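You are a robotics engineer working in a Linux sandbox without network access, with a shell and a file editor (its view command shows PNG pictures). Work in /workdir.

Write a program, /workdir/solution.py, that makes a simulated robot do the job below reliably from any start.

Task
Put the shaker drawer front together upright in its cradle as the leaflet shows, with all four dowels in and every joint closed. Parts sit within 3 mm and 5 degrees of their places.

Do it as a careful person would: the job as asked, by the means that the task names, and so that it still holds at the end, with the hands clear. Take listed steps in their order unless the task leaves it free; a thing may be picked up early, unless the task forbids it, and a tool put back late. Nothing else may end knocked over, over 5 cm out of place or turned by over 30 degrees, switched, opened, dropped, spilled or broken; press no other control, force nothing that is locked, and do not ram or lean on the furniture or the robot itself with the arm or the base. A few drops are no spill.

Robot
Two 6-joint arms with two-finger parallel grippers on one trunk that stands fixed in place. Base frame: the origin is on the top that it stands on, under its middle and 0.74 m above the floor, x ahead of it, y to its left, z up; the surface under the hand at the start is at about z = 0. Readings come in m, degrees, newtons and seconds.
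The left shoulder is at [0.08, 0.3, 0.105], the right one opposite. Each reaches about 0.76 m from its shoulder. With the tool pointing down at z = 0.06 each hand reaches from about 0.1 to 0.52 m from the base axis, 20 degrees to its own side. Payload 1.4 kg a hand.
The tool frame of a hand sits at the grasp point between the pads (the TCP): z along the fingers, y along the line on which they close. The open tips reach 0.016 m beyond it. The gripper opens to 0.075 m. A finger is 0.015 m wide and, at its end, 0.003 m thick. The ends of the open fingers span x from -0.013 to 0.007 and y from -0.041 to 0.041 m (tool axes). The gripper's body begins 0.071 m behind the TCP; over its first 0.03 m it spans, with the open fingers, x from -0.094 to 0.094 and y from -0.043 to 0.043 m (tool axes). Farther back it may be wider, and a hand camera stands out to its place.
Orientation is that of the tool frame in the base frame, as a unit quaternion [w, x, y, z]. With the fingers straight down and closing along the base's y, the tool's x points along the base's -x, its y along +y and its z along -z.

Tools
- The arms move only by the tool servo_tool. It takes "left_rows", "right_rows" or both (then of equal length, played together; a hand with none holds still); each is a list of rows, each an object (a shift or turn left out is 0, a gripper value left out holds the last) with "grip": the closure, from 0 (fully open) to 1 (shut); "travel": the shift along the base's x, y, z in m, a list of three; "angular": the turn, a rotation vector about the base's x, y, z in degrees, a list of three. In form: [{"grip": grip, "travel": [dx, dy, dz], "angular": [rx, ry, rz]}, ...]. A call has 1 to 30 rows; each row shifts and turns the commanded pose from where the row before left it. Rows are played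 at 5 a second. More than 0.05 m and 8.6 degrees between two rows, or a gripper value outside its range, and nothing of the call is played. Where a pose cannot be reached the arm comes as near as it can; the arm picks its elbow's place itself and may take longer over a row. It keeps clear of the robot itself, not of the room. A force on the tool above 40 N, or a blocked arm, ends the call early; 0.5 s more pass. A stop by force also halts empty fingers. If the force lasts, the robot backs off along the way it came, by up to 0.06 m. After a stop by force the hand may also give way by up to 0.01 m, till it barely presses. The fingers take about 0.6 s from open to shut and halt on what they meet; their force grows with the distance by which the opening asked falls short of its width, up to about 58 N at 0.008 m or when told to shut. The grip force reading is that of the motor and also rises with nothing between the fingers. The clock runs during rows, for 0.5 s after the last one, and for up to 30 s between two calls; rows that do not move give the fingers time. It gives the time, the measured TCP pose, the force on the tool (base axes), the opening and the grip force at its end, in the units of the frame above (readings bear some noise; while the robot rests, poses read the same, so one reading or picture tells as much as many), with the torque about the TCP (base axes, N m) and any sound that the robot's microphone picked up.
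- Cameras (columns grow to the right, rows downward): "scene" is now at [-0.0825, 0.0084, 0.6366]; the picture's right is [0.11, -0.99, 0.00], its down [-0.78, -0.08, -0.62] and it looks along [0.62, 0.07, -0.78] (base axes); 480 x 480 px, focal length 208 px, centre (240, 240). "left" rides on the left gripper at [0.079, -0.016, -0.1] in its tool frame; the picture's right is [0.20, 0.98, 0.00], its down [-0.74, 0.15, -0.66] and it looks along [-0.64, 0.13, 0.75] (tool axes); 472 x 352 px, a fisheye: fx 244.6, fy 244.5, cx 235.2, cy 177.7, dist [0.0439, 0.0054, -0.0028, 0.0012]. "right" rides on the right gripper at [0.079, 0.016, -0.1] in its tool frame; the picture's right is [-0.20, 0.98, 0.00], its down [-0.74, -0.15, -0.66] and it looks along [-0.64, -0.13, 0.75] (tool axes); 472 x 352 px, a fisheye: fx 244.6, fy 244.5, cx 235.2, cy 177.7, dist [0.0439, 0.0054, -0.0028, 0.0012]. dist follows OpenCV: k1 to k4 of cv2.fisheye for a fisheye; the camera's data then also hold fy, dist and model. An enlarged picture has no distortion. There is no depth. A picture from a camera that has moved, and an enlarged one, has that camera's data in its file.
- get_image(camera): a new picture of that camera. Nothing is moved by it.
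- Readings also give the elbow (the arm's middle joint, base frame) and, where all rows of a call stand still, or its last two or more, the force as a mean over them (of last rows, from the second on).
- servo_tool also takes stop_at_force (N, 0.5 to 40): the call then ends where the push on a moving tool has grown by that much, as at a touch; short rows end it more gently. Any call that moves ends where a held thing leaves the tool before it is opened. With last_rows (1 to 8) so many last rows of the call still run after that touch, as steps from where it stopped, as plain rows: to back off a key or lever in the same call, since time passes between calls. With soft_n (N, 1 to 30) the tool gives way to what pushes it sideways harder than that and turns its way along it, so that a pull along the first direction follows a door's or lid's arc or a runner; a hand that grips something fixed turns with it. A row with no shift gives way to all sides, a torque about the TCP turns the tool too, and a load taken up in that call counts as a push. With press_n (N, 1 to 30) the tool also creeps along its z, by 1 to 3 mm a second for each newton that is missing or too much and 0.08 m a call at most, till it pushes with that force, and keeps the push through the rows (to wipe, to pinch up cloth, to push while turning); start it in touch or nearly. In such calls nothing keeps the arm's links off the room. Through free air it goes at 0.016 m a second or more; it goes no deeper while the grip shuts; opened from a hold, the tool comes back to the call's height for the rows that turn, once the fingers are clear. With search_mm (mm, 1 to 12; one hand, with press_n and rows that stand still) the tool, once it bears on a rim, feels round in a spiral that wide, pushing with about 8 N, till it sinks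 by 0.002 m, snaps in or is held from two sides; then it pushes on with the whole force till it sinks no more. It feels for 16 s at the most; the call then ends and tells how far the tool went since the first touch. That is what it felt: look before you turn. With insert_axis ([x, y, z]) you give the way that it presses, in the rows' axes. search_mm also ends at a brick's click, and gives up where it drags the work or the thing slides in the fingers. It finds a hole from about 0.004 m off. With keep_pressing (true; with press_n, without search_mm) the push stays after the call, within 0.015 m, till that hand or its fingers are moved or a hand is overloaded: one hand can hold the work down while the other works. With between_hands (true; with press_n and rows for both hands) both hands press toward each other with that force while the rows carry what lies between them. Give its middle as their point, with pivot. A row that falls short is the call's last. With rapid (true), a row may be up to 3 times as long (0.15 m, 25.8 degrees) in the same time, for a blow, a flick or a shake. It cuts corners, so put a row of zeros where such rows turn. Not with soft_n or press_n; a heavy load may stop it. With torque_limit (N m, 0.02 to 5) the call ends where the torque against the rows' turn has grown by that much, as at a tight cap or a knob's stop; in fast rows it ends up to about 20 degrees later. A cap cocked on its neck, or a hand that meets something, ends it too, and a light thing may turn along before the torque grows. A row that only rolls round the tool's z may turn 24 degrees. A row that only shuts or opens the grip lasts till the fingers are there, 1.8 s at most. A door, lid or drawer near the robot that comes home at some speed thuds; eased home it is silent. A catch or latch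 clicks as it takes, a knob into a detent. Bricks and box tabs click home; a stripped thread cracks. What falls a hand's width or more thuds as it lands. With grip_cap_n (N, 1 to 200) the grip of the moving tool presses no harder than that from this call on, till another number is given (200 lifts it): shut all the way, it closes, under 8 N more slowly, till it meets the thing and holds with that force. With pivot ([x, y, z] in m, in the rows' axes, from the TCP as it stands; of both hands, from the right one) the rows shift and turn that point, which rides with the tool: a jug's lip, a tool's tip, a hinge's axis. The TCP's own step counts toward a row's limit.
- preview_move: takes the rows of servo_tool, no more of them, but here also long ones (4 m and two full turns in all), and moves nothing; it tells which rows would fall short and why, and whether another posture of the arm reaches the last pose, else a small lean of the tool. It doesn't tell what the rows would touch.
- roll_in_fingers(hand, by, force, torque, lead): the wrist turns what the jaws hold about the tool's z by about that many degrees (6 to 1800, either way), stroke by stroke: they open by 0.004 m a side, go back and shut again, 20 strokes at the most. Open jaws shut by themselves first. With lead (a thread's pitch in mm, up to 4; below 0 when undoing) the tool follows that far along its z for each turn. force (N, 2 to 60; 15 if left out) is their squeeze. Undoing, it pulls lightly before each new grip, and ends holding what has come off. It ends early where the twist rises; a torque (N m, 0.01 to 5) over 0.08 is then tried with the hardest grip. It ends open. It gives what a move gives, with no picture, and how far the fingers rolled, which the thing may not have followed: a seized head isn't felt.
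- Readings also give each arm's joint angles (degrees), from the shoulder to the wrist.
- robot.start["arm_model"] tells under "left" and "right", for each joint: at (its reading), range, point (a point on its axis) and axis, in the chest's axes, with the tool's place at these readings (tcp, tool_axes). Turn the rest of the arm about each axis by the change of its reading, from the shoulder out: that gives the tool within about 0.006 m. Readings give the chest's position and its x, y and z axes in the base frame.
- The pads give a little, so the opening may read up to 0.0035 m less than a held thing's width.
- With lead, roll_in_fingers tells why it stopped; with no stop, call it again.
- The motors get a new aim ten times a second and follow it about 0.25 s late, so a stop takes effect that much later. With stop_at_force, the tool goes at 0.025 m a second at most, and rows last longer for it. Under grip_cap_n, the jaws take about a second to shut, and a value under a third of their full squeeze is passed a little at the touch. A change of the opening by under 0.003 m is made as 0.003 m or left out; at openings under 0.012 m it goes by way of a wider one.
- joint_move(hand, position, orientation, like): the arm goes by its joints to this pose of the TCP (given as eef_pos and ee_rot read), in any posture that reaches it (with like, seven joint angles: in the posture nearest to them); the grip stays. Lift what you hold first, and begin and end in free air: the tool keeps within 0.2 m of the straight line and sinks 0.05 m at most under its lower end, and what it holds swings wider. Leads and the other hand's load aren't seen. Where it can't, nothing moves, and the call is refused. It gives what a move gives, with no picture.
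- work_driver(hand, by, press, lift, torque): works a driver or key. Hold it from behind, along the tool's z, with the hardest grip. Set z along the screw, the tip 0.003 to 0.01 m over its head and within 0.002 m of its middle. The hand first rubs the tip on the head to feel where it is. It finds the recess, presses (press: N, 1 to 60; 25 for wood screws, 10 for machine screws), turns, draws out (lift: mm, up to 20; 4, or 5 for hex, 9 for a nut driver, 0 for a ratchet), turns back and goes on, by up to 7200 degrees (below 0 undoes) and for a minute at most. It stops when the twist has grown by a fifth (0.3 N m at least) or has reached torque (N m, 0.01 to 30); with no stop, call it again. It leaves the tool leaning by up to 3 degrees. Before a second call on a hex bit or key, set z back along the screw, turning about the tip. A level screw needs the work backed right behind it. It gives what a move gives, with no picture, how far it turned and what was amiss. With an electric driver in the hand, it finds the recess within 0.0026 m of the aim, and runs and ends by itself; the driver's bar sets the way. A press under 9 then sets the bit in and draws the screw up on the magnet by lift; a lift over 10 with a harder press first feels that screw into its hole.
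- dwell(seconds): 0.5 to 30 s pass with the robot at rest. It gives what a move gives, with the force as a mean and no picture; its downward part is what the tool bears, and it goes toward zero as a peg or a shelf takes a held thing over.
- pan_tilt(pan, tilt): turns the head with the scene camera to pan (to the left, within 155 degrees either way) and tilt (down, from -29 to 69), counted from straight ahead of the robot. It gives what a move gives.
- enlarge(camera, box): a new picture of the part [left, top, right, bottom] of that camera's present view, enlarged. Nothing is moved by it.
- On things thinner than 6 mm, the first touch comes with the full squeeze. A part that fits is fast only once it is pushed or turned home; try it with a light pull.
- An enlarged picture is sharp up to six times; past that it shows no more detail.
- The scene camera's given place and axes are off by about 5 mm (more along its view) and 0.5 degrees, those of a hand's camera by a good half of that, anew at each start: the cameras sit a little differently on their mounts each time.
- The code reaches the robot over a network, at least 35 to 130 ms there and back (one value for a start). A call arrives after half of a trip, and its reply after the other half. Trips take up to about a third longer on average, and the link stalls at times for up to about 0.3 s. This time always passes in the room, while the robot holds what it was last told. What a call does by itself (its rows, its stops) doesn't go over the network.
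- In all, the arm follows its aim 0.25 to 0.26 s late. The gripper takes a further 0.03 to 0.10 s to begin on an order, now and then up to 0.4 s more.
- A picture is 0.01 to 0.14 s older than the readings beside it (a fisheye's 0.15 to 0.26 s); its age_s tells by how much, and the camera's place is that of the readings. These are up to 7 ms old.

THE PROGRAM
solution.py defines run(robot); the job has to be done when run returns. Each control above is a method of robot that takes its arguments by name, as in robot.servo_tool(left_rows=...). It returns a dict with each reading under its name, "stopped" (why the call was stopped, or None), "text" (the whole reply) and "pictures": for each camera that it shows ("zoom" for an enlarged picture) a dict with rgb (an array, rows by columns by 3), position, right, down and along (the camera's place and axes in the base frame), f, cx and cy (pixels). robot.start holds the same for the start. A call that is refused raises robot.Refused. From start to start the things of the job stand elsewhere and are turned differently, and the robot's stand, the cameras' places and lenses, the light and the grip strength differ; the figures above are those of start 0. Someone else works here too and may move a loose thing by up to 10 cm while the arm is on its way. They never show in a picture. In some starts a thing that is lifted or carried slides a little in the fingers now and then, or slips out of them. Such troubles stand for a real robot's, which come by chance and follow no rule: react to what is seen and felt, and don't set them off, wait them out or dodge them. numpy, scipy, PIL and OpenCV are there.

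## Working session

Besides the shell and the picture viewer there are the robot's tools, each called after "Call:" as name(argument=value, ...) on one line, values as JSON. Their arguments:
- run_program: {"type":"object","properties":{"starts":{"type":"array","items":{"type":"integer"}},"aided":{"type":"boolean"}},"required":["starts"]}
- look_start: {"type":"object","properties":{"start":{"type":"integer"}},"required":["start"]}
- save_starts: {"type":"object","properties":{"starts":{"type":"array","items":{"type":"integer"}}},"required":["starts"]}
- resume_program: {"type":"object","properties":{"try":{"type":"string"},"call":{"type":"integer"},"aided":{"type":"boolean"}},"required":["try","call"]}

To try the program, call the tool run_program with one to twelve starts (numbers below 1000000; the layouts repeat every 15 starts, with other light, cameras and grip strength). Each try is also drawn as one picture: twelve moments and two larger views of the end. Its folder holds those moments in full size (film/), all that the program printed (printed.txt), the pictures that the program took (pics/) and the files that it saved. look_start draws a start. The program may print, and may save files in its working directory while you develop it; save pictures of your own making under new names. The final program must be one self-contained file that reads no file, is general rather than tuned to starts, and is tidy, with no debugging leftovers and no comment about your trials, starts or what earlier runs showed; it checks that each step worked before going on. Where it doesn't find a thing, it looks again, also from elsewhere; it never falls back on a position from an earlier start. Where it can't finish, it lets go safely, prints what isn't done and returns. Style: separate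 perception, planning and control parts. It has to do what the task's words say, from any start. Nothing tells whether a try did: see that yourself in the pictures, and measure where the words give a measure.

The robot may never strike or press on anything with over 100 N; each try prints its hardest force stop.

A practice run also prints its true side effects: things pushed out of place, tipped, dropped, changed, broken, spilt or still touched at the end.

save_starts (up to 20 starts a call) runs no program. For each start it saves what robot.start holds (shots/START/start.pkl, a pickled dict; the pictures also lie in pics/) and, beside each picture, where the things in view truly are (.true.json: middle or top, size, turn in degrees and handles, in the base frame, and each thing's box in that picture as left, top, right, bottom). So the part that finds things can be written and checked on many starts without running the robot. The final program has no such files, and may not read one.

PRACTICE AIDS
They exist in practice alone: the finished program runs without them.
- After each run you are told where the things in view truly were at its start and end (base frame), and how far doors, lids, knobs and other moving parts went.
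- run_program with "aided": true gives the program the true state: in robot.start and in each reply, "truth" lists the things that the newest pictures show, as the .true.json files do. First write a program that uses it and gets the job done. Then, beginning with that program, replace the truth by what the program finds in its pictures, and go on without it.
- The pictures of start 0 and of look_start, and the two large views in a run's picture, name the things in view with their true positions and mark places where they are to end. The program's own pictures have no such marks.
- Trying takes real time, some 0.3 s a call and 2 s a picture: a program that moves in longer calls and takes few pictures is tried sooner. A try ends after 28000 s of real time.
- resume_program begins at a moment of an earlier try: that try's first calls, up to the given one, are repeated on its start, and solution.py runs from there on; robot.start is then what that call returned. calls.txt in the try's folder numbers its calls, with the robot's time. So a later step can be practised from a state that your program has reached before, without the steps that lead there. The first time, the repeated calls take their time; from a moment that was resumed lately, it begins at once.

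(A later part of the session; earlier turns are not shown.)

```bash
cd /workdir && cat src/i_job.py
```

```text
from h_eyes import *
# ======================================================================================
# Control: taking, carrying, pressing and letting go
# ======================================================================================

BERTH = 25 * MM


class Hands:
    """The moves that are the same for every part."""

    def __init__(self, world, arms, eyes, planner):
        self.world, self.arms, self.eyes, self.planner = world, arms, eyes, planner
        self.doubts = set()

    def raise_arms(self):
        for arm in self.arms:
            halfway = (arm.tool.q + PARKED) / 2
            arm.follow([np.r_[arm.tool.q[0], halfway[1:]], PARKED])

    def travel(self, arm, posture):
        for _ in range(2):
            route = PathFinder(self.planner.space(arm), arm.posture(), posture, BERTH, self.planner.random).find()
            if route:
                arm.follow([arm.tool.readings_for(q) for q in route[1:]])
                return arm.note_lead()
            arm.withdraw(20 * MM * UP)
        raise Setback(f"there is no free way for the {arm.hand} arm")

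    def park(self, arm):
        postures = PARKED + np.radians([[0, 0, 0, 0, 0, roll] for roll in (0, 45, -45, 90, -90)])
        posture = postures[np.argmax(np.minimum(self.planner.space(arm).clearance(postures), BERTH)) if arm.held else 0]
        if np.abs(arm.posture() - posture).max() > 8 * DEG:
            self.travel(arm, posture)

    def go_near(self, arm, T, ways, room=4 * DEG):
        """Takes the tool to the pose T shifted by the first of these ways for which the arm has room."""
        postures = arm.chain.solve(np.array([eased(arm.chain, pose(None, way) @ T, room) for way in ways]))
        gaps = self.planner.space(arm).clearance(postures)
        fitness = np.minimum(arm.chain.margin(postures) / (2 * DEG), gaps / (8 * MM))
        self.travel(arm, postures[np.argmax(np.minimum(fitness, 1.0))])

    def look_around(self, sought):
        """Searches the table with the cameras of the hands."""
        for arm, x, y in itertools.product(self.planner.free_arms(), (0.25, 0.5), (-0.18, 0.18)):
            posture = self.planner.lookout(arm, arm.chain.base * [0, 1, 0] + [x, y, 0]) if sought else None
            if posture is not None:
                self.park(self.planner.other(arm))
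                self.travel(arm, posture)
                pictures = self.eyes.look(arm).pictures
                sought = [thing for thing in sought if thing in self.world.misplaced()]
                sought = self.eyes.search(arm.hand, pictures, sought)

    @staticmethod
    def depth_in(arm, part, T, way):
        """How far the tool has to go along a way from T until its fingers are off the part."""
        centres, radii = tool_spheres(0.0, arm.camera.relative[:3, 3])
        backs = np.arange(15, 125, 5) * MM
        gaps = Obstacles([part]).gaps(transform(T, centres) + backs[:, None, None] * way, radii)
        return backs[min(np.argmax(np.r_[gaps > 3 * MM, True]), len(backs) - 1)]

    def make_sure_of(self, thing, sighting):
        """Raises a setback if a thing shows another side, or the first time that it does not show at all."""
        if sighting.tell_side(thing):
            raise Setback(f"the {thing.name} is another way round than it seemed")
        if thing.seen < WELL_SEEN and thing.frame not in self.doubts:
            self.doubts.add(thing.frame)
            raise Setback(f"the {thing.name} does not show where it was")

    def grip(self, arm, part, grasp, way=UP):
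        """Closes the fingers on a part, coming in against `way` and looking twice on the way."""
        def target(back=0.0):
            self.world.things()
            return pose(None, back * way) @ part.T @ grasp.T

        loose = part.support if part.support in self.world.holders else part
        depth = self.depth_in(arm, part, target(), way)
        if part.support is not self.planner.other(arm):
            self.park(self.planner.other(arm))
        arm.open_to(grasp.width + 2 * FINGER_ROOM)
        self.go_near(arm, target(), (depth + np.arange(65, 0, -15) * MM)[:, None] * way)
        self.make_sure_of(loose, self.eyes.look(arm, sought=[loose]))
        if self.planner.space(arm, [part]).clearance(arm.chain.solve(target()[None]))[0] < 5 * MM:
            arm.open_to(grasp.width + FINGER_ROOM)
        with arm.ready_to_withdraw((depth + 15 * MM) * way):
            arm.glide(target(depth + 8 * MM))
            sighting = self.eyes.look(arm, [target()[:3, 3]], from_head=False)
            for thing in dict.fromkeys((loose, part)):
                self.make_sure_of(thing, sighting)
            arm.glide(target(18 * MM))
            for back in (10, 4, 0):
                arm.steer(target(back * MM), tolerance=0.8 * MM, tries=1 if back else 3)
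            arm.shut()
            if not -3.5 * MM < arm.opening - grasp.width < 1.5 * MM:
                part.seen = 0.0
                raise Setback(f"the fingers did not close on the {part.name}")

    def let_go(self, arm, part, way=UP):
        """Opens the fingers, and draws them off the part."""
        arm.open_to(arm.opening + FINGER_ROOM)
        arm.tool.loosen(0.7)
        arm.withdraw((self.depth_in(arm, part, arm.T, way) + 10 * MM) * way)

    def pick(self, arm, part, grasp):
        self.grip(arm, part, grasp)
        arm.take(part)
        arm.withdraw((PICK_LIFT + 4 * MM) * UP)
        self.eyes.look(arm)

    def hand_over(self, giver, costs):
        """Passes the part to the other arm, which takes it with a grasp that is cheap by `costs`."""
        taker, part = self.planner.other(giver), giver.held
        self.park(taker)
        meeting = self.planner.meeting(giver, costs)
        if meeting is None:
            raise Setback(f"there is no way to hand the {part.name} over")
        posture, grasp = meeting
        self.travel(giver, posture)
        self.eyes.look(giver)
        self.grip(taker, part, grasp, -(part.T @ grasp.T)[:3, 2])
        taker.take(part)
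        self.let_go(giver, part, -giver.T[:3, 2])
        self.park(giver)
        self.eyes.look(taker)

    def set_down(self, arm):
        """Lays the part that an arm holds on a free spot of the table."""
        part, T = arm.held, self.planner.resting_place(arm)
        if T is None:
            raise Setback(f"there is no room to lay the {part.name} down")
        self.go_near(arm, T, np.array([50, 30, 15])[:, None] * MM * UP)
        self.eyes.look(arm)
        arm.glide(T, 0.15)
        arm.bear_down([shift(z=-3 * MM) @ T], 2.0)
        part.support = part.frame = None
        arm.open_to(arm.opening + FINGER_ROOM)
        arm.withdraw(50 * MM * UP)

    def slide(self, holder, T):
        """Slides a holder over the table, with one of its parts as a handle."""
        for part in self.world.contents(holder):
            option = self.planner.repick(part, T @ part.frame.relative, [holder, *self.world.contents(holder)])
            if option:
                arm, grasp = option
                self.grip(arm, part, grasp)
                handle = inverse(arm.T) @ holder.T
                with contextlib.suppress(Stopped):
                    for pace in (0.15, 0.1):
                        arm.glide(T @ inverse(handle), pace)
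                at = arm.T @ handle
                holder.frame.move_to(flat_pose(*at[:2, 3], heading(at)))
                self.world.things()
                self.let_go(arm, part)
                self.eyes.look(arm)
                return

    def press(self, part, point, depth, force):
        """Presses a point of a part, which is given in its own axes, down with the shut fingertips."""
        def target(above):
            self.world.things()
            return pose(R, transform(part.T, point) + above * UP - R @ tip)

        option = self.planner.pressing(transform(part.T, point), force)
        if option is None:
            return
        arm, R, tip = option
        self.park(self.planner.other(arm))
        arm.shut()
        self.go_near(arm, target(0.0), np.array([55, 40, 25, 15])[:, None] * MM * UP)
        self.eyes.look(arm)
        with arm.ready_to_withdraw(25 * MM * UP):
            arm.glide(target(14 * MM))
            for aboves in ((10, 6), (3,)):
                self.eyes.look(arm, [transform(part.T, point)])
                for above in aboves:
                    arm.steer(target(above * MM), tip[None], 0.8 * MM, 3)
            arm.bear_down([target(0.0)], 3.0, 0.1, tip)
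            for push in (force, 0.0):
                arm.bear_down([target(-min(depth, 10 * MM))], push, 0.2, tip)
        arm.withdraw(25 * MM * UP)
        self.eyes.look(arm, [transform(part.T, point)], [part])


# ======================================================================================
# Control: fitting a part
# ======================================================================================

HOVER = 3 * MM  # over a mouth, while the part is aimed
ENTERED = -1.5 * MM
ASTRAY = 4.5 * MM  # a tip that is this far from a mouth has gone down beside it
HOPS = 10


class Fitting:
    """Puts the part that an arm holds into its slot."""

    def __init__(self, job, arm, slot):
        self.world, self.eyes, self.planner, self.hands = job.world, job.eyes, job.planner, job.hands
        self.arm, self.slot, self.part = arm, slot, arm.held

    def tool_at(self, T):
        return T @ inverse(self.part.frame.relative)

    def over_seat(self, height):
        return self.tool_at(shift(z=height) @ self.planner.seat(self.slot))

    def height(self):
        return self.planner.heights(self.slot, self.part).max()

    def tips(self, gate):
        """The points of the part that go into the mouths of a gate."""
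        return transform(inverse(gate.offset(0.0) @ self.slot.nominal), gate.points)

    def offsets(self, gate):
        """How far the tips are from the mouths, in the cradle's axes."""
        goal, tips = self.planner.at_gate(self.slot, gate, 0.0), self.tips(gate)
        return (transform(self.part.T, tips) - transform(goal, tips)) @ self.world.cradle.T[:3, :3]

    def above(self, gate):
        return self.offsets(gate)[:, 2].max()

    def miss(self, gate, aside=0.0):
        return np.linalg.norm((self.offsets(gate) - aside)[:, :2], axis=1).max()

    def is_through(self, gate):
        return self.above(gate) <= ENTERED and self.miss(gate) <= ASTRAY

    def look(self, gate):
        self.eyes.look(self.arm, gate.mouths(self.world.cradle))

    def steer(self, gate, above, aside, tries):
        T = pose(None, self.world.cradle.T[:3, :3] @ aside) @ self.planner.at_gate(self.slot, gate, above)
        self.arm.steer(self.tool_at(T), transform(self.part.frame.relative, self.tips(gate)), gate.play / 3, tries)

    def rise(self, gate, height, pace):
        """Raises the tips by this much, or lowers them, with no change of aim."""
        now, then = (self.planner.at_gate(self.slot, gate, self.above(gate) + more) for more in (0.0, height))
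        self.arm.glide(then @ inverse(now) @ self.arm.T, pace)

    def approach(self):
        arm, slot, gate, held = self.arm, self.slot, self.slot.gates[0], self.part.frame.relative
        over = self.tool_at(self.planner.at_gate(slot, gate, slot.clear))
        self.hands.go_near(arm, over, np.array([40, 25, 15, 8])[:, None] * MM * UP, 0.0)
        self.eyes.look(arm, [gate.mouths(self.world.cradle).mean(0)])
        has_slid = np.linalg.norm(step_between(held, self.part.frame.relative)[:3]) > 5 * MM
        if has_slid and np.isinf(self.planner.place_costs(arm, slot, [arm.grasp(GRASPS[slot.shape])])[0][0]):
            raise Setback(f"the {slot.name} has slid too far in the fingers")

    def enter(self):
        """Gets the part through its gates. Where it comes down on a rim, it is lifted and aimed a little aside."""
        slot = self.slot
        with self.arm.ready_to_withdraw((slot.clear + 25 * MM) * UP):
            for above in np.linspace(self.above(slot.gates[0]), slot.clear + 10 * MM, 4)[1:]:
                self.arm.glide(self.tool_at(self.planner.at_gate(slot, slot.gates[0], above)))
            self.look(slot.gates[0])
            for hops in itertools.count():
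                gate = next((gate for gate in slot.gates if not self.is_through(gate)), None)
                if gate is None:
                    return
                if hops == HOPS:
                    raise Setback(f"the {slot.name} does not go in")
                turned, radius = gate.tries * 137.5 * DEG, 0.45 * gate.play * math.sqrt(max(gate.tries - 1, 0) % 12)
                self.hop(gate, radius * np.array([0.6 * math.cos(turned), math.sin(turned), 0]))
                gate.tries += 1

    def hop(self, gate, aside):
        """Lifts the tips off the rim, aims them from just over the mouths and sinks them."""
        arm = self.arm
        if self.offsets(gate)[:, 2].min() < HOVER + 2 * MM or arm.is_blocked():
            goal = max(self.offsets(gate)[:, 2].min(), 0.0) + HOVER + 6 * MM
            arm.bear_down([arm.T], 0.0)
            for _ in range(3):
                if goal - self.offsets(gate)[:, 2].min() > 3 * MM:
                    self.rise(gate, goal - self.offsets(gate)[:, 2].min(), 0.15)
        for above in np.arange(self.above(gate) - (gate.pivot == math.inf) * 4 * MM, HOVER + 1 * MM, -4 * MM):
            self.steer(gate, above, aside, 1)
        for _ in range(3):
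            self.steer(gate, HOVER, aside, 5)
            self.look(gate)
            if self.miss(gate, aside) < gate.play / 2 or arm.is_blocked():
                break
        for _ in range(2):
            is_on_course = self.miss(gate, aside) < gate.play + 1.2 * MM or self.above(gate) < 0
            if is_on_course and self.above(gate) > 1 * MM - gate.depth and not arm.is_blocked():
                self.rise(gate, -gate.depth - self.above(gate), 0.05)
        if len(self.slot.gates) > 1 or self.above(gate) > ENTERED - 2 * MM:
            self.look(gate)

    def lowest(self):
        """How near to its seat the hand can bring the part without meeting anything."""
        heights = np.arange(0, max(STOPPING_SHORT) + 1 * MM, 3 * MM)
        spheres = tool_spheres(self.arm.opening + FINGER_ROOM, self.arm.camera.relative[:3, 3])
        space = Space(self.arm.chain, spheres, self.planner.obstacles(self.arm))
        is_free = space.clearance(self.arm.chain.solve(np.array([self.over_seat(h) for h in heights]))) > 0
        return heights[np.argmax(np.r_[is_free[:-1], True])]

    def lower(self):
        """Lowers a part that has a long way to go in its grooves. Tells whether the hand can go all the way."""
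        lowest = self.lowest() if self.height() > 30 * MM else 0.0
        for _ in range(6):
            height = self.height()
            if height > max(lowest + 6 * MM, 30 * MM):
                stations = np.linspace(height, max(height - 22 * MM, lowest), 4)[1:]
                self.arm.bear_down([self.over_seat(h) for h in stations], 1.0, 0.12)
                self.look(self.slot.footing)
        return lowest < 6 * MM

    def drive_home(self):
        """Pushes harder and harder until the part is seated, and rocks it where it hangs on the lip of a groove."""
        arm, slot, before = self.arm, self.slot, math.inf
        for force in slot.seat.pushes:
            arm.bear_down([self.over_seat(0.0)], force)
            self.look(slot.footing)
            if self.height() > 4 * MM and slot.shape in (PANEL, RAIL):
                feet = transform(self.part.frame.relative, ends_of(slot.shape)) - arm.T[2, :3] * slot.shape.high[2]
                arm.rock(self.over_seat(0.0), feet, (1.0 + 0.25 * force) * self.world.cradle.T[:3, 1])
                self.look(slot.footing)
            if self.height() < slot.seat.home or before - 0.5 * MM < self.height() < 6 * MM:
                break
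            before = self.height()
        arm.bear_down([self.over_seat(self.planner.heights(slot, self.part).mean())], 1.0)
        if slot.shape is MUNTIN:
            self.centre()

    def centre(self):
        """Slides the part along its groove to the middle."""
        for _ in range(3):
            self.look(self.slot.footing)
            if self.planner.off_centre(self.slot, self.part) < 0.9 * MM:
                return
            self.arm.bear_down([self.arm.T], 0.0)
            self.arm.steer(self.over_seat(2 * MM), self.part.frame.relative[None, :3, 3], 0.6 * MM, 4)

    def finish(self):
        """Seats the part as far as the hand can, lets go of it and measures how it sits."""
        slot, part, cradle = self.slot, self.part, self.world.cradle
        with self.arm.ready_to_withdraw(25 * MM * UP):
            is_lowered = self.lower()
            if is_lowered:
                self.drive_home()
        slot.part = part
        part.sit_in(cradle, slot.nominal)
        self.hands.let_go(self.arm, part)
        if not is_lowered:
            part.frame.move_to(slot.nominal)
        self.eyes.look(self.arm, slot.footing.mouths(cradle), [part])


# ======================================================================================
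# Control: the job
# ======================================================================================

ROUNDS, SETBACKS = 80, 14  # after either of which the job is given up
MENDINGS = 4  # tries at getting one part home after it was let go
LEEWAY = 1.6 * MM  # by which the task allows a part to be farther from its place than is aimed at


class Job:
    """Looks at the work, does the next thing that it needs, and looks again."""

    def __init__(self, robot):
        self.world, self.slots = World(), assembly_steps()
        self.arms = [Arm(robot, hand) for hand in HANDS]
        self.eyes = Eyes(robot, self.world, self.arms)
        self.planner = Planner(self.world, self.arms, self.slots[0])
        self.hands = Hands(self.world, self.arms, self.eyes, self.planner)
        self.origin, self.hunted, self.setbacks = None, set(), 0

    def carrier(self):
        return next((arm for arm in self.arms if arm.held), None)

    def filled_slots(self):
        """The slots up to the first empty one."""
        return list(itertools.takewhile(lambda slot: slot.part, self.slots))

    def next_slot(self):
        return next((slot for slot in self.slots if slot.part is None), None)

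    def work(self):
        """Works in rounds. Whatever goes wrong in one, the next begins with a fresh look."""
        with contextlib.suppress(Stopped):
            self.hands.raise_arms()
        for _ in range(ROUNDS):
            try:
                self.take_stock()
                if not self.advance():
                    return
                self.planner.whim = 0.0
            except Exception as setback:
                print(f"Setback: {setback}.")
                self.setbacks += 1
                self.planner.whim += 0.7
                if isinstance(setback, Dropped):
                    self.account_for(setback.part)
                if self.setbacks == SETBACKS:
                    return

    def is_lost(self, thing):
        """Whether a thing that the head does not make out is worth a search with the hands' cameras."""
        is_doubtful = thing.seen < UNSEEN or thing.frame in self.hands.doubts
        is_needed = thing is not self.world.leaflet
        return is_needed and (thing.frame is None or is_doubtful and thing.frame not in self.hunted)

    def take_stock(self):
        """Clears the view and finds out where everything is."""
        for arm in sorted(self.arms, key=lambda arm: arm.held is not None):
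            self.hands.park(arm)
        self.eyes.survey()
        lost = [thing for thing in self.world.misplaced() if self.is_lost(thing)]
        self.hunted.update(thing.frame for thing in lost)
        self.hands.look_around(lost)
        for slot in self.slots:
            if slot.part and slot.part.support is not self.world.cradle:
                slot.part = None
        for thing in lost:
            if thing.frame is None:
                raise Setback(f"a {thing.name} is not to be found")

    def account_for(self, part):
        """A part that slips where it was taken or over its seat falls in there. Else it has to be searched for."""
        slot, (frame, support) = self.next_slot(), self.origin
        at, origin = part.frame.predict()[:3, 3], frame.predict()[:3, 3]
        if slot.shape is part.shape and np.linalg.norm((at - self.planner.seat(slot)[:3, 3]) * [1, 1, 0.1]) < 15 * MM:
            slot.part = part
            part.sit_in(self.world.cradle, slot.nominal)
            part.frame.move_to(slot.nominal)
        elif support in [None] + self.world.holders and np.linalg.norm((at - origin) * [1, 1, 0.3]) < 20 * MM:
            part.frame, part.support = frame, support
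            frame.move_to(frame.relative)
        else:
            part.frame = part.support = None
        part.seen = 0.0

    def advance(self):
        """Mends one of the last parts or else fits the next one. Tells whether there was anything left to do."""
        slot = self.next_slot()
        for earlier in self.filled_slots()[-2:]:
            if earlier.mendings < MENDINGS and not self.planner.is_home(earlier):
                self.mend(earlier)
                return True
        if slot:
            self.fit(slot)
        return slot is not None

    def fit(self, slot):
        print(f"Fitting the {slot.name}.")
        if self.carrier() and self.carrier().held.shape is not slot.shape:
            return self.hands.set_down(self.carrier())
        prospects = self.planner.prospects(slot)
        if self.carrier() is None:
            self.fetch(slot, prospects)
        arm = self.pass_on(slot, prospects)
        fitting = Fitting(self, arm, slot)
        fitting.approach()
        fitting.enter()
        fitting.finish()
        if slot is self.slots[-1]:
            self.press(slot)

    def fetch(self, slot, prospects):
        if slot.shape is PANEL:
            self.bring_panels_near(slot, prospects)
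        option = self.planner.pick(slot, prospects)
        if option is None:
            raise Setback(f"there is no part within reach for the {slot.name}")
        _, arm, part, grasp = option
        self.origin = part.frame, part.support
        self.hands.pick(arm, part, grasp)

    def bring_panels_near(self, slot, prospects):
        holder = self.world.holders[1]
        later = [other for other in self.slots if other.shape is PANEL and other.part is None and other is not slot]
        if len(self.world.contents(holder)) == 1 + len(later):
            T = self.planner.better_place(holder, [prospects] + [self.planner.prospects(other) for other in later])
            if T is not None:
                self.hands.slide(holder, T)

    def pass_on(self, slot, prospects):
        """Hands the part over until it is held in a way that is good for placing. Returns the arm that holds it."""
        for _ in range(4):
            arm = self.carrier()
            costs, flips = self.planner.place_costs(arm, slot, [arm.grasp(GRASPS[slot.shape])])
            if costs[0] < prospects[arm][1] + 1.5:
                arm.held.frame.redefine(inverse(flips[0]))
                return arm
            self.hands.hand_over(arm, self.planner.onward(prospects[self.planner.other(arm)], GRASPS[slot.shape]))
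        raise Setback(f"neither arm can place the {slot.name}")

    def mend(self, slot):
        """Presses a part that is not home, or takes hold of it again and seats it anew."""
        print(f"The {slot.name} is not home yet.")
        slot.mendings += 1
        part, needs_hold = slot.part, slot.shape is MUNTIN or (slot.mendings == 3 and slot.shape is not DOWEL)
        option = needs_hold and not self.carrier() and self.planner.repick(part, self.planner.seat(slot))
        if not option:
            return self.press(slot)
        arm, grasp = option
        self.hands.grip(arm, part, grasp)
        self.origin, slot.part = (part.frame, part.support), None
        arm.take(part)
        Fitting(self, arm, slot).finish()

    def press(self, slot):
        """Presses on the top of a part, first where it stands highest."""
        part = slot.part
        points = np.array([(x, 0.0, slot.shape.high[2] * slot.nominal[2, 2]) for x in slot.seat.points])
        for point in points[np.argsort(-transform(part.frame.predict(), points)[:, 2])]:
            height = (transform(part.frame.predict(), point) - transform(self.planner.seat(slot), point))[2]
            force = slot.seat.press + 2 * max(slot.mendings - 1, 0)
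            self.hands.press(part, point, max(height, 0.0) + DOWEL_ROOM, force)

    def wind_up(self):
        """Lays down what is still held and clears the hands."""
        for arm in self.arms:
            for _ in range(3):
                with contextlib.suppress(Setback):
                    if arm.held:
                        self.hands.set_down(arm)
                    self.hands.park(arm)

    def faults(self):
        for slot in self.slots:
            if slot.part is None:
                yield f"the {slot.name} is not in"
            elif slot.part.seen < UNSEEN:
                yield f"the {slot.name} does not show in its place"
            elif slot in self.filled_slots() and not self.planner.is_home(slot, LEEWAY):
                yield f"the {slot.name} is not quite home"


def run(robot):
    job = Job(robot)
    job.work()
    job.wind_up()
    faults = list(job.faults())
    print("Not done: " + "; ".join(faults) + "." if faults else "The drawer front is together.")
```

```bash
cd /workdir && cat src/a_geometry.py src/b_edges.py
```

```text
"""Assembles a shaker drawer front upright in its cradle.

The file has four parts: geometry (poses, part drawings, arm kinematics), perception (finding and
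measuring parts in pictures), planning (grasps and free paths) and control (moves and job steps).
"""
import collections
import contextlib
import copy
import itertools
import math

import cv2
import numpy as np
from scipy import ndimage
from scipy.spatial import ConvexHull, cKDTree
from scipy.spatial.transform import Rotation

MM = 0.001
DEG = math.pi / 180
HANDS = ("left", "right")
UP = np.array([0.0, 0.0, 1.0])
STEP_UNITS = np.repeat([MM, DEG], 3)


# ======================================================================================
# Geometry: poses
# ======================================================================================

def unit(v):
    return v / np.linalg.norm(v, axis=-1, keepdims=True)


def rotation(vector):
    x, y, z = vector
    angle = math.sqrt(x * x + y * y + z * z)
    if angle < 1e-12:
        return np.eye(3)
    k = np.array([[0, -z, y], [z, 0, -x], [-y, x, 0]]) / angle
    return np.eye(3) + math.sin(angle) * k + (1 - math.cos(angle)) * (k @ k)


def rotation_vector(R):
    return Rotation.from_matrix(R).as_rotvec()


def pose(R=None, p=None):
    T = np.eye(4)
    if R is not None:
        T[:3, :3] = R
    if p is not None:
        T[:3, 3] = p
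    return T


def shift(x=0.0, y=0.0, z=0.0):
    return pose(None, (x, y, z))


def turn(x=0.0, y=0.0, z=0.0):
    return pose(rotation((x, y, z)))


def inverse(T):
    return pose(T[:3, :3].T, -T[:3, :3].T @ T[:3, 3])


def transform(T, points):
    return np.asarray(points) @ T[:3, :3].T + T[:3, 3]


def placed(poses, points):
    """The points as each of several poses carries them."""
    return points @ poses[:, :3, :3].transpose(0, 2, 1) + poses[:, None, :3, 3]


def nudged(T, step):
    """T moved by a (shift, rotation vector) step that is given in its own axes."""
    return T @ pose(rotation(step[3:]), step[:3])


def step_between(A, B):
    """The step for which nudged(A, step) is B."""
    D = inverse(A) @ B
    return np.r_[D[:3, 3], rotation_vector(D[:3, :3])]


def blend(A, B, share):
    return nudged(A, step_between(A, B) * share)


def heading(T):
    return math.atan2(T[1, 0], T[0, 0])


def flat_pose(x, y, yaw, z=0.0):
    return shift(x, y, z) @ turn(z=yaw)


# ======================================================================================
# Geometry: solids and the drawings of the parts (drawn in mm, kept in m)
# ======================================================================================

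class Solid:
    """A convex piece of one material: its corners, face planes and edges."""

    def __init__(self, corners, material):
        corners = np.asarray(corners, float)
        hull = ConvexHull(corners)
        _, first, face_of = np.unique(np.round(hull.equations * [1, 1, 1, 100], 4) + 0.0, axis=0,
                                      return_index=True, return_inverse=True)
        self.material = material
        self.corners = corners[hull.vertices]
        self.triangles = corners[hull.simplices]
        self.planes = hull.equations[first]
        ends, normals = [], []
        for i, (triangle, neighbours) in enumerate(zip(hull.simplices, hull.neighbors)):
            for k, j in enumerate(neighbours):
                if j > i and face_of[i] != face_of[j]:
                    ends.append(corners[np.delete(triangle, k)])
                    normals.append([hull.equations[i, :3], hull.equations[j, :3]])
        self.edges = np.array(ends)
        self.edge_normals = np.array(normals)
        self.centre = (self.corners.min(0) + self.corners.max(0)) / 2
        self.half = self.corners.max(0) - self.centre
        self.radius = np.linalg.norm(self.corners - self.centre, axis=1).max()


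class Shape:
    """Convex solids, the rims of the holes that are bored in them, and by how much their edges are rounded."""

    def __init__(self, solids, rims=(), rounding=0.0):
        self.solids, self.rounding = solids, rounding
        self.corners = np.vstack([s.corners for s in solids])
        self.low, self.high = self.corners.min(0), self.corners.max(0)
        self.material = solids[0].material
        self.edges = np.concatenate([s.edges for s in solids] + [r[0] for r in rims])
        self.edge_normals = np.concatenate([s.edge_normals for s in solids] + [r[1] for r in rims])
        self.is_rim = np.arange(len(self.edges)) >= sum(len(s.edges) for s in solids)
        self.is_short = np.linalg.norm(self.edges[:, 0] - self.edges[:, 1], axis=1) < 3 * MM
        self._skins = {}

    def skin(self, spacing):
        """Points all over the surface, about `spacing` apart."""
        if spacing not in self._skins:
            points = [self.corners]
            for a, b, c in np.concatenate([s.triangles for s in self.solids]):
                n = math.ceil(2 * max(np.linalg.norm(v) for v in (b - a, c - a, c - b)) / spacing)
                u, v = np.array([(i, j) for i in range(n + 1) for j in range(n + 1 - i)]).T[..., None] / n
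                points.append(a + u * (b - a) + v * (c - a))
            points = np.vstack(points)
            tree, taken, kept = cKDTree(points), np.zeros(len(points), bool), []
            for i, point in enumerate(points):
                if not taken[i]:
                    kept.append(point)
                    taken[tree.query_ball_point(point, 0.75 * spacing)] = True
            self._skins[spacing] = np.array(kept)
        return self._skins[spacing]


def box_corners(xs, ys, zs):
    return np.array(list(itertools.product(xs, ys, zs)), float) * MM


def box(xs, ys, zs, material):
    return Solid(box_corners(xs, ys, zs), material)


def loft(material, *layers):
    """The convex solid through rectangular layers, each given as (xs, ys, zs)."""
    return Solid(np.vstack([box_corners(*layer) for layer in layers]), material)


def ring(x, y, z, radius, count=20):
    a = np.arange(count) * 2 * math.pi / count
    return np.c_[x + radius * np.cos(a), y + radius * np.sin(a), np.full(count, z)] * MM


def hole_rim(x, z, facing, groove=0.0):
    points = ring(x, 0, z, 5.06, 24)
    edges = np.stack([points, np.roll(points, -1, 0)], 1)
    edges = edges[np.abs(edges.mean(1)[:, 1]) > groove * MM]
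    inward = unit(np.array([x, 0, z]) * MM - edges.mean(1))
    return edges, np.stack([np.tile([0, 0, facing], (len(edges), 1)), inward], 1)


def tenon(x0, x1, end):
    return loft("wood", ((x0, x1), (-2.9, 2.9), (end * 45, end * 52)),
                ((x0 + 0.9, x1 - 0.9), (-2.0, 2.0), (end * 53,)))


SIDES = (-1, 1)
CRADLE_FLOOR = 11.8


def draw_cradle():
    solids = [box((-215, 215), (-40, 40), (0, CRADLE_FLOOR), "brown")]
    for e in SIDES:
        solids += [loft("brown", ((e * 85, e * 155), (f * 9.9, f * 27.8), (CRADLE_FLOOR, 29.6)),
                        ((e * 85, e * 155), (f * 12.9, f * 27.8), (33.6,))) for f in SIDES]
        solids.append(loft("brown", ((e * 190.8, e * 208.8), (-25, 25), (CRADLE_FLOOR, 29.6)),
                           ((e * 193.8, e * 208.8), (-25, 25), (33.6,))))
    return Shape(solids)


def draw_rail():
    lips = [box((-190, 190), (f * 3.3, f * 9.5), (16, 25), "wood") for f in SIDES]
    return Shape([box((-190, 190), (-9.5, 9.5), (-25, 16), "wood")] + lips,
                 [hole_rim(e * 165, 25, 1, groove=3.6) for e in SIDES])


def draw_stile():
    lips = [box((16, 25), (f * 3.3, f * 9.5), (-45, 45), "wood") for f in SIDES]
    tenons = [tenon(x0, x1, e) for e in SIDES for x0, x1 in ((-25, -7.5), (7.5, 15.5))]
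    return Shape([box((-25, 16), (-9.5, 9.5), (-45, 45), "wood")] + lips + tenons,
                 [hole_rim(0, e * 45, e) for e in SIDES])


def draw_muntin():
    lips = [box((e * 11, e * 20), (f * 3.3, f * 9.5), (-45, 45), "wood") for e in SIDES for f in SIDES]
    return Shape([box((-11, 11), (-9.5, 9.5), (-45, 45), "wood")] + lips + [tenon(-10.3, 10.3, e) for e in SIDES])


def draw_finger(side):
    """One finger, with its pad on y = 0."""
    knee = [(3.2, 0, -16), (3.2, 7.1, -16), (-30, 0, -16), (-28, 6, -16)]
    tip = [(3.2, 0, 10.5), (2.8, 2.6, 10.8), (-8, 0, 10.5), (-8, 2.6, 10.8)]
    root = [(4.5, 2.5, -52), (5, 22.5, -52), (-58, 2, -52), (-58, 22.5, -52)]
    return Shape([Solid(np.array(corners) * [1, side, 1] * MM, "robot") for corners in (tip + knee, knee + root)]
                 + [loft("robot", ((-62, 5), (side * 2.5, side * 22.5), (-52,)),
                         ((-92, 8), (side * 4, side * 24), (-60, -75)))])


CRADLE, RAIL, STILE, MUNTIN = draw_cradle(), draw_rail(), draw_stile(), draw_muntin()
PANEL = Shape([box((-68.3, 68.3), (-2.9, 2.9), (-53, 53), "panel")], rounding=0.8 * MM)
DOWEL = Shape([Solid(np.vstack([ring(0, 0, e * z, r) for e in SIDES for z, r in ((16.95, 4.76), (19.05, 3.3))]),
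                     "dowel")])
STILE_HOLDER = Shape([box((-125, 125), (-35, 35), (0, 19), "brown")])
PANEL_HOLDER = Shape([box((-80, 80), (-65, 65), (0, 25), "brown")])
DOWEL_HOLDER = Shape([box((-80, 80), (-30, 30), (0, 19), "brown")])
LEAFLET = Shape([box((-210, 210), (-1, 1), (-151, 151), "paper")])
FINGERS = {side: draw_finger(side) for side in SIDES}
PALM = Shape([box((-94, 14), (-46, 46), (-95, -71), "robot"), box((-76, -12), (-32, 32), (-200, -95), "robot")])


# ======================================================================================
# Geometry: the kinematics of an arm
# ======================================================================================

def about(axis, angles):
    """Rotation matrices about the x (0), y (1) or z (2) axis for an array of angles."""
    R = np.zeros(np.shape(angles) + (3, 3))
    i, j = (axis + 1) % 3, (axis + 2) % 3
    R[..., axis, axis] = 1
    R[..., i, i] = R[..., j, j] = np.cos(angles)
    R[..., j, i] = np.sin(angles)
    R[..., i, j] = -R[..., j, i]
    return R


class Chain:
    """Closed-form kinematics. The joints are swing, shoulder, elbow, wrist pitch, wrist yaw and roll."""

    def __init__(self, model, chest):
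        points, at = np.array(model["point"]) + chest, np.radians(model["at"])
        roll_axis = unit(np.array(model["axis"][6]))
        wrist = points[6] + roll_axis * ((points[5] - points[6]) @ roll_axis)
        forearm = points[4] - points[3]
        self.base = np.r_[points[0][:2], points[1][2]]
        self.shoulder_offset = np.linalg.norm(points[1] - self.base)
        self.lengths = np.linalg.norm([points[3] - points[1], forearm, wrist - points[4]], axis=1)
        self.elbow_kink = at[1] + at[3] - math.acos(unit(forearm)[2])
        self.tool = np.array(model["tool_axes"]) @ (np.array(model["tcp"]) + chest - wrist) * [1, 0, 1]
        limits = np.radians(model["range"])[[0, 1, 3, 4, 5, 6]]
        limits[0] = np.array([-1, 1]) * np.abs(limits[0]).min()
        limits[4] -= limits[4].mean()
        self.low, self.high = limits.T

    def pitches(self, q):
        """How far each of the three links leans out from the vertical."""
        return np.stack([q[..., 1], q[..., 1] + q[..., 2] - self.elbow_kink, q[..., 1:4].sum(-1)], -1)

    def joints_at(self, q):
        """Places of the shoulder, the elbow and the two wrist joints."""
        pitch, start = self.pitches(q), np.zeros(q.shape[:-1] + (1,))
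        out = np.concatenate([start, self.lengths * np.sin(pitch)], -1).cumsum(-1) + self.shoulder_offset
        up = np.concatenate([start, self.lengths * np.cos(pitch)], -1).cumsum(-1)
        return self.base + np.stack([out * np.cos(q[..., :1]), out * np.sin(q[..., :1]), up], -1)

    def forward(self, q):
        R = about(2, q[..., 0]) @ about(1, q[..., 1:4].sum(-1)) @ about(0, -q[..., 4]) @ about(2, q[..., 5])
        T = np.zeros(q.shape[:-1] + (4, 4))
        T[..., :3, :3], T[..., :3, 3], T[..., 3, 3] = R, self.joints_at(q)[..., 3, :] + R @ self.tool, 1
        return T

    def solve(self, T):
        """Joint angles for tool poses; their margin is negative where a pose is out of reach."""
        R = T[..., :3, :3]
        wrist = T[..., :3, 3] - R @ self.tool - self.base
        swing = np.arctan2(wrist[..., 1], wrist[..., 0])
        local = about(2, -swing) @ R
        pitch = np.arctan2(local[..., 0, 2], local[..., 2, 2]) % (2 * math.pi)
        yaw = np.arcsin(np.clip(local[..., 1, 2], -1, 1))
        roll = np.arctan2(local[..., 1, 0], local[..., 1, 1])
        upper, fore, link = self.lengths
        out = np.hypot(wrist[..., 0], wrist[..., 1]) - self.shoulder_offset - link * np.sin(pitch)
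        up = wrist[..., 2] - link * np.cos(pitch)
        cosine = (out ** 2 + up ** 2 - upper ** 2 - fore ** 2) / (2 * upper * fore)
        bend = np.arccos(np.clip(cosine, -1, 1))
        shoulder = np.arctan2(out, up) - np.arctan2(fore * np.sin(bend), upper + fore * np.cos(bend))
        elbow = bend + self.elbow_kink
        return np.stack([swing, shoulder, elbow, pitch - shoulder - elbow, yaw, roll], -1)

    def jacobian(self, q):
        """Steps of the tool, in its own axes, per radian of each joint."""
        T = self.forward(q)
        return np.array([step_between(T, moved) for moved in self.forward(q + 1e-5 * np.eye(6))]).T / 1e-5

    def weight_torques(self, q):
        """About how hard the arm's own weight turns each joint, in N m."""
        postures = q + 1e-4 * np.vstack([np.zeros(6), np.eye(6)])
        gripper = self.forward(postures)[:, 2] @ [-0.035, 0.0, -0.1, 1.0]
        energy = self.joints_at(postures)[..., 2] @ [0.0, 10.0, 8.0, 4.0] + 7.0 * gripper
        return (energy[0] - energy[1:]) / 1e-4

    def force_torques(self, q, force, point=(0.0, 0.0, 0.0)):
        """How hard a force, in the world's axes, on a point of the tool turns each joint, in N m."""
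        work = (self.forward(q + 1e-4 * np.vstack([np.zeros(6), np.eye(6)]))[:, :3] @ np.r_[point, 1.0]) @ force
        return (work[1:] - work[0]) / 1e-4

    def margin(self, q):
        """Angle left to the nearest joint limit, or to a stretched, a locked or a leaned-back posture."""
        wrist_out = np.sin(self.pitches(q)) @ self.lengths + self.shoulder_offset
        return np.minimum.reduce([np.minimum(q - self.low, self.high - q).min(-1), 80 * DEG - np.abs(q[..., 4]),
                                  (q[..., 2] - self.elbow_kink - 12 * DEG) / 2, (wrist_out - 0.05) / 0.2])
from a_geometry import *
# ======================================================================================
# Perception: pictures, and fitting the drawings to the edges in them
# ======================================================================================

# A tint is log red/green, log blue/green and, with little weight, log brightness. These are the
# tints of each material's upright and level faces, less that of the table.
TINTS = {"table": ((0.0, 0.0, -0.08), (0.0, 0.0, 0.0)),
         "wood": ((0.28, -0.17, 0.0), (0.21, -0.05, 0.12)),
         "brown": ((0.38, -0.18, -0.14), (0.38, -0.13, -0.03)),
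         "dowel": ((0.51, -0.37, -0.06), (0.38, -0.18, 0.08)),
         "panel": ((0.18, 0.06, -0.04), (0.17, 0.06, 0.05)),
< truncated lines 347-455 >
...          hit = (enter < np.where(slope > 0, reach, np.inf).min(1)) & (enter > 0) & (enter < distance[near])
            rays = near[hit]
            distance[rays], material[rays], owner[rays] = enter[hit], MATERIALS.index(solid.material), index
            normal[rays] = solid.planes[face[hit], :3] @ T[:3, :3].T
    return distance, material, normal, owner


class Outline:
    """Points on those edges of a body that a picture should show, and the change of tint across each.

    A point is clear where that change is large, and plain where it is small or where anything may lie behind."""

    def __init__(self, picture, body, scene, spacing=7.0, gap=2.5):
        self.picture, self.body = picture, body
        eye = picture.frame.T[:3, 3]
        points, tangents, edge, share = self._spread(body.shape, transform(inverse(body.T), eye), spacing)
        self.points, self.tangents, self.edge, self.share = points, tangents, edge, share
        self.contrast, self.trust = np.zeros((len(points), 3)), np.ones(len(points))
        self.is_clear = self.is_plain = np.zeros(len(points), bool)
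        pixels, normals = self.in_picture()
        inside = picture.contains(pixels, 4.0) & (self.local()[:, 2] > 0.02)
        self._keep(inside)
        pixels, normals = pixels[inside], normals[inside]
        if not len(pixels):
            return
        offsets = np.array([-gap, -0.3, 0.0, 0.3, gap])
        probes = pixels[:, None] + offsets[:, None] * normals[:, None]
        rays = picture.rays(probes.reshape(-1, 2))
        distance, material, surface, _ = (a.reshape((len(pixels), 5) + a.shape[1:]) for a in cast(eye, rays, scene))
        hits = rays.reshape(-1, 5, 3) * distance[..., None]

        def same_face(i, j):
            return ((material[:, i] == material[:, j]) & ((surface[:, i] * surface[:, j]).sum(1) > 0.9)
                    & (np.abs(((hits[:, i] - hits[:, j]) * surface[:, i]).sum(1)) < 0.5 * MM))

        seen = distance[:, 2] > np.linalg.norm(self.local(), axis=1) - 0.3 * MM
        distinct = ~same_face(1, 3) | body.shape.is_rim[self.edge]
        is_round = material == MATERIALS.index("dowel")
        alone = ((same_face(0, 1) | is_round[:, :2].all(1)) & (same_face(3, 4) | is_round[:, 3:].all(1)))
        boundary = (material[:, 1] != material[:, 3]) & (material[:, [0, 4]] == material[:, [1, 3]]).all(1)
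        tints = TINT_TABLE[material, (surface[..., 2] > 0.6).astype(int)]
        self.contrast = (tints[:, 3] - tints[:, 1]) * (material[:, 3] != material[:, 1])[:, None]
        self.trust = np.where(alone, 1.0, 0.15)
        is_tinted = np.linalg.norm(self.contrast, axis=1) > CLEAR_CUT
        self.is_clear = is_tinted & (material != ROOM).all(1)
        self.is_plain = ~is_tinted | (np.isin(material, (PAPER, ROOM)).any(1) & (body.shape is not LEAFLET))
        unscreened = (material != ROBOT).all(1) | ((body.shape.material == "robot") & boundary)
        self._keep(seen & distinct & (alone | boundary) & unscreened)

    def _spread(self, shape, eye, spacing):
        ends, normals = shape.edges, shape.edge_normals
        facing = np.einsum("ekj,ej->ek", normals, eye - ends.mean(1)) > 0
        sharp = (((normals[:, 0] * normals[:, 1]).sum(1) < 0.82)
                 & (shape.rounding * self.picture.focal[0] < 2 * np.linalg.norm(eye - ends.mean(1), axis=1)))
        wanted = np.where(shape.is_rim, facing[:, 0], (facing[:, 0] != facing[:, 1]) | (facing.all(1) & sharp))
        edge = np.flatnonzero(wanted)
        a, b = ends[edge, 0], ends[edge, 1]
        span = np.arccos(np.clip((unit(a - eye) * unit(b - eye)).sum(1), -1, 1)) * self.picture.focal[0]
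        counts = np.clip(np.maximum(span / spacing, np.minimum(span / 3, 4)), 1, 300).astype(int) * (span > 1.0)
        share = np.concatenate([(np.arange(n) + 0.5) / n for n in counts] + [[]])
        edge = np.repeat(edge, counts)
        a, b = ends[edge, 0], ends[edge, 1]
        return a + share[:, None] * (b - a), unit(b - a), edge, share

    def _keep(self, mask):
        for name in ("points", "tangents", "edge", "share", "contrast", "trust", "is_clear", "is_plain"):
            setattr(self, name, getattr(self, name)[mask])

    def local(self):
        return transform(inverse(self.picture.frame.T) @ self.body.T, self.points)

    def in_picture(self):
        """Where the points fall in the picture, and the edge normals there."""
        relative = inverse(self.picture.frame.T) @ self.body.T
        local = transform(relative, self.points)
        pixels = self.picture.pixels(local)
        along = self.picture.pixels(local + 1e-4 * self.tangents @ relative[:3, :3].T) - pixels
        return pixels, unit(np.c_[-along[:, 1], along[:, 0]] + 1e-12)

    def match(self, reach):
        """Looks across each point, up to `reach` pixels away, for the edge that it stands for."""
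        pixels, normals = self.in_picture()
        self.normals, self.found, self.weight = normals, pixels, np.zeros(len(pixels))
        if not len(pixels):
            return
        stride, blur = (0.5, 0.6) if reach < 7 else (1.0, 1.2)
        offsets = np.arange(-math.ceil(reach / stride) - 3, math.ceil(reach / stride) + 4) * stride
        sideways = np.c_[normals[:, 1], -normals[:, 0]][:, None] * 1.5
        line = pixels[:, None] + offsets[:, None] * normals[:, None]
        profile = sum(self.picture.colours(line + k * sideways, blur) for k in (-1, 0, 1)) / 3
        before, after = profile[:, :-4], profile[:, 4:]
        offsets = offsets[2:-2]
        strength = np.linalg.norm(after - before, axis=2)
        size = np.linalg.norm(self.contrast, axis=1, keepdims=True)
        change = tint_of(after) - tint_of(before)
        agreement = (change * self.contrast[:, None]).sum(2) / np.maximum(size, CLEAR_CUT) ** 2
        relative = strength / (np.linalg.norm(after + before, axis=2) / 2 + 40)
        merit = np.maximum(np.clip(agreement / 0.35, 0, 1) * (size > CLEAR_CUT),
                           0.6 * np.clip(relative / 0.09, 0, 1) * self.is_plain[:, None] * (reach < 7))
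        peak = np.zeros_like(strength, bool)
        peak[:, 1:-1] = (strength[:, 1:-1] >= strength[:, :-2]) & (strength[:, 1:-1] > strength[:, 2:])
        merit = merit * peak * (relative > 0.025) * self.picture.contains(line[:, 2:-2], 1.5)
        best = (merit * np.sqrt(relative) * np.exp(-0.5 * (offsets / (0.7 * reach)) ** 2))[:, 1:-1].argmax(1) + 1
        rows = np.arange(len(pixels))
        left, middle, right = (strength[rows, best + k] for k in (-1, 0, 1))
        vertex = np.clip(0.5 * (left - right) / np.minimum(left - 2 * middle + right, -1e-6), -0.5, 0.5)
        self.found = pixels + (offsets[best] + vertex * stride)[:, None] * normals
        self.weight = np.where(merit[rows, best] > 0.25, merit[rows, best], 0.0) * (self.trust if reach < 7 else 1.0)

    def merits(self, poses):
        """Roughly how many of the points lie on an edge of the picture with the body in each of these poses."""
        picture = self.picture
        gap = max(2.5, 1.2 * MM * picture.focal[0] / np.median(np.linalg.norm(self.local(), axis=1)))
        pixels, across = picture.project(placed(poses, self.points)), gap * self.in_picture()[1]
        before, after = (picture.colours(pixels + e * across, round(gap / 1.6)) for e in SIDES)
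        size = np.maximum(np.linalg.norm(self.contrast, axis=1), CLEAR_CUT)
        agreement = ((tint_of(after) - tint_of(before)) * self.contrast).sum(2) / size ** 2
        relative = np.linalg.norm(after - before, axis=2) / (np.linalg.norm(after + before, axis=2) / 2 + 40)
        merit = np.maximum(np.where(self.is_clear, np.clip(agreement / 0.7, -1, 1), 0.0),
                           np.where(self.is_plain, 0.5 * np.clip(relative / 0.15, 0, 1), -1.0))
        return (merit * picture.contains(pixels)).sum(1)

    def misses(self):
        return ((self.picture.pixels(self.local()) - self.found) * self.normals).sum(1)

    def slopes(self):
        """How the misses change with a step of the camera's frame and of the body's frame."""
        local = self.local()
        base = self.picture.pixels(local)
        gradient = np.stack([((self.picture.pixels(local + 1e-6 * axis) - base) * self.normals).sum(1) / 1e-6
                             for axis in np.eye(3)], 1)
        in_frame = gradient @ (inverse(self.picture.frame.T) @ self.body.frame.T)[:3, :3]
        on_frame = transform(self.body.offset, self.points)
        return -np.c_[gradient, np.cross(local, gradient)], np.c_[in_frame, np.cross(on_frame, in_frame)]

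    def variances(self):
        """Variance of each miss. The points of one edge share the drawing's error, so they count less."""
        group = np.where(self.body.shape.is_short[self.edge], 0, self.edge + 1)
        fellows = np.bincount(group)[group]
        drawing = 0.1 * MM * self.picture.focal[0] / np.linalg.norm(self.local(), axis=1)
        return 0.4 ** 2 + 0.5 * fellows * (0.25 ** 2 + drawing ** 2)

    def hits(self):
        """Which points have an edge of the picture right under them."""
        return (self.weight > 0) & (np.abs(self.misses()) < 1.2)


def spread(shifts, turns):
    """Covariance of a pose from standard deviations in mm and degrees, along and about its own axes."""
    return np.diag(np.r_[np.broadcast_to(shifts, 3) * MM, np.broadcast_to(turns, 3) * DEG] ** 2)


def carried(T):
    """Matrix that turns a step of one frame into the step of a frame that rides on it at T."""
    Rt = T[:3, :3].T
    return np.block([[Rt, Rt @ np.cross(np.eye(3), T[:3, 3]).T], [np.zeros((3, 3)), Rt]])


class Tie:
    """The belief that a frame stands at `expected`, in the axes of the frame `base` or of the world."""

    def __init__(self, frame, covariance, base=None, expected=None):
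        self.frame, self.base, self.information = frame, base, np.linalg.inv(covariance)
        self.expected = self.actual() if expected is None else expected

    def actual(self):
        return self.frame.T if self.base is None else inverse(self.base.T) @ self.frame.T


class Fit:
    """Moves the tied frames until the outlines of the bodies lie on the edges in the pictures."""

    def __init__(self, views, scene, ties):
        self.views, self.scene, self.ties = views, scene, ties
        self.frames = list(dict.fromkeys(tie.frame for tie in ties))
        self.outlines, self.information = [], None

    def run(self, reaches=(14, 8, 5, 3, 2)):
        for reach in reaches:
            outlines = (Outline(picture, body, self.scene) for picture, bodies in self.views for body in bodies)
            self.outlines = [outline for outline in outlines if len(outline.points)]
            for outline in self.outlines:
                outline.match(reach)
            for _ in range(3):
                self._improve(max(reach / 2.5, 0.8))
        return self

    def _columns(self, count, *slopes):
        J = np.zeros((count, 6 * len(self.frames)))
        for frame, slope in slopes:
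            if frame in self.frames:
                first = 6 * self.frames.index(frame)
                J[:, first:first + 6] += slope
        return J

    def _improve(self, tolerance):
        H, g = 0.0, 0.0
        for tie in self.ties:
            J = self._columns(6, (tie.frame, np.eye(6)), (tie.base, -carried(tie.actual())))
            H = H + J.T @ tie.information @ J
            g = g - J.T @ tie.information @ step_between(tie.expected, tie.actual())
        for outline in self.outlines:
            misses = outline.misses()
            weight = outline.weight / (1 + (misses / tolerance) ** 2) ** 2 / outline.variances()
            J = self._columns(len(misses), *zip((outline.picture.frame, outline.body.frame), outline.slopes()))
            H, g = H + J.T @ (J * weight[:, None]), g - J.T @ (weight * misses)
        self.information = H
        for frame, step in zip(self.frames, np.linalg.solve(H, g).reshape(-1, 6)):
            frame.T = nudged(frame.T, step)

    def covariance(self, frame, base=None):
        """Uncertainty of a frame, in the world or as seen from another frame."""
        relative = frame.T if base is None else inverse(base.T) @ frame.T
        J = self._columns(6, (frame, np.eye(6)), (base, -carried(relative)))
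        return J @ np.linalg.solve(self.information, J.T)

    def support(self, body=None, picture=None):
        """The share of the clear-cut edge points that were found, and their number."""
        hits = [o.hits()[o.is_clear] for o in self.outlines if body in (None, o.body) and picture in (None, o.picture)]
        hits = np.concatenate(hits + [[]])
        return hits.sum() / (len(hits) + 1), len(hits)

    def evidence(self):
        """Edge points that were found, less those that were not."""
        return sum((o.trust * np.where(o.hits(), np.minimum(o.weight / o.trust / 0.6, 1.0), -0.7)).sum()
                   for o in self.outlines)


def best_shift(picture, bodies, scene, reach):
    """The bodies' middle in the picture, and the shift in pixels that lays their outlines best on its edges."""
    pixels, normals, contrast = np.zeros((0, 2)), np.zeros((0, 2)), np.zeros((0, 3))
    for outline in (Outline(picture, body, scene) for body in bodies):
        if len(outline.points):
            pixels, normals, contrast = (np.vstack([old, new[outline.is_clear]]) for old, new in zip(
                (pixels, normals, contrast), outline.in_picture() + (outline.contrast,)))
    if len(pixels) < 8:
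        return picture.centre, np.zeros(2)
    steps = np.arange(-reach, reach + 1, 2.0)
    shifts = np.stack(np.meshgrid(steps, steps), -1).reshape(-1, 2)
    at, across = pixels[:, None] + shifts, 3 * normals[:, None]
    change = tint_of(picture.colours(at + across, 2.0)) - tint_of(picture.colours(at - across, 2.0))
    agreement = (change * contrast[:, None]).sum(2) / (contrast ** 2).sum(1)[:, None]
    merit = (np.clip(agreement, -0.7, 0.7) * picture.contains(at)).mean(0)
    return pixels.mean(0), shifts[(merit - 0.03 * (shifts ** 2).sum(1) / reach ** 2).argmax()]


def mosaic(wide, tiles, scale):
    """One picture, `scale` times the size of the wide one, with the enlarged tiles pasted in."""
    data = dict(wide, f=wide["f"] * scale, cx=wide["cx"] * scale, cy=wide["cy"] * scale)
    data["rgb"] = cv2.resize(np.asarray(wide["rgb"]), None, fx=scale, fy=scale, interpolation=cv2.INTER_CUBIC)
    for tile in tiles:
        k = data["f"] / tile["f"]
        placing = np.array([[k, 0, data["cx"] - 0.5 - k * (tile["cx"] - 0.5)],
                            [0, k, data["cy"] - 0.5 - k * (tile["cy"] - 0.5)]])
        pasted = data["rgb"].copy()
        cv2.warpAffine(np.asarray(tile["rgb"]), placing, pasted.shape[1::-1], pasted, cv2.INTER_LINEAR,
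                       cv2.BORDER_TRANSPARENT)
        covered = (pasted != data["rgb"]).any(2)
        exposure = data["rgb"][covered].mean(0) / pasted[covered].mean(0)
        data["rgb"][covered] = np.minimum(pasted[covered] * exposure + 0.5, 255)
    return data
```

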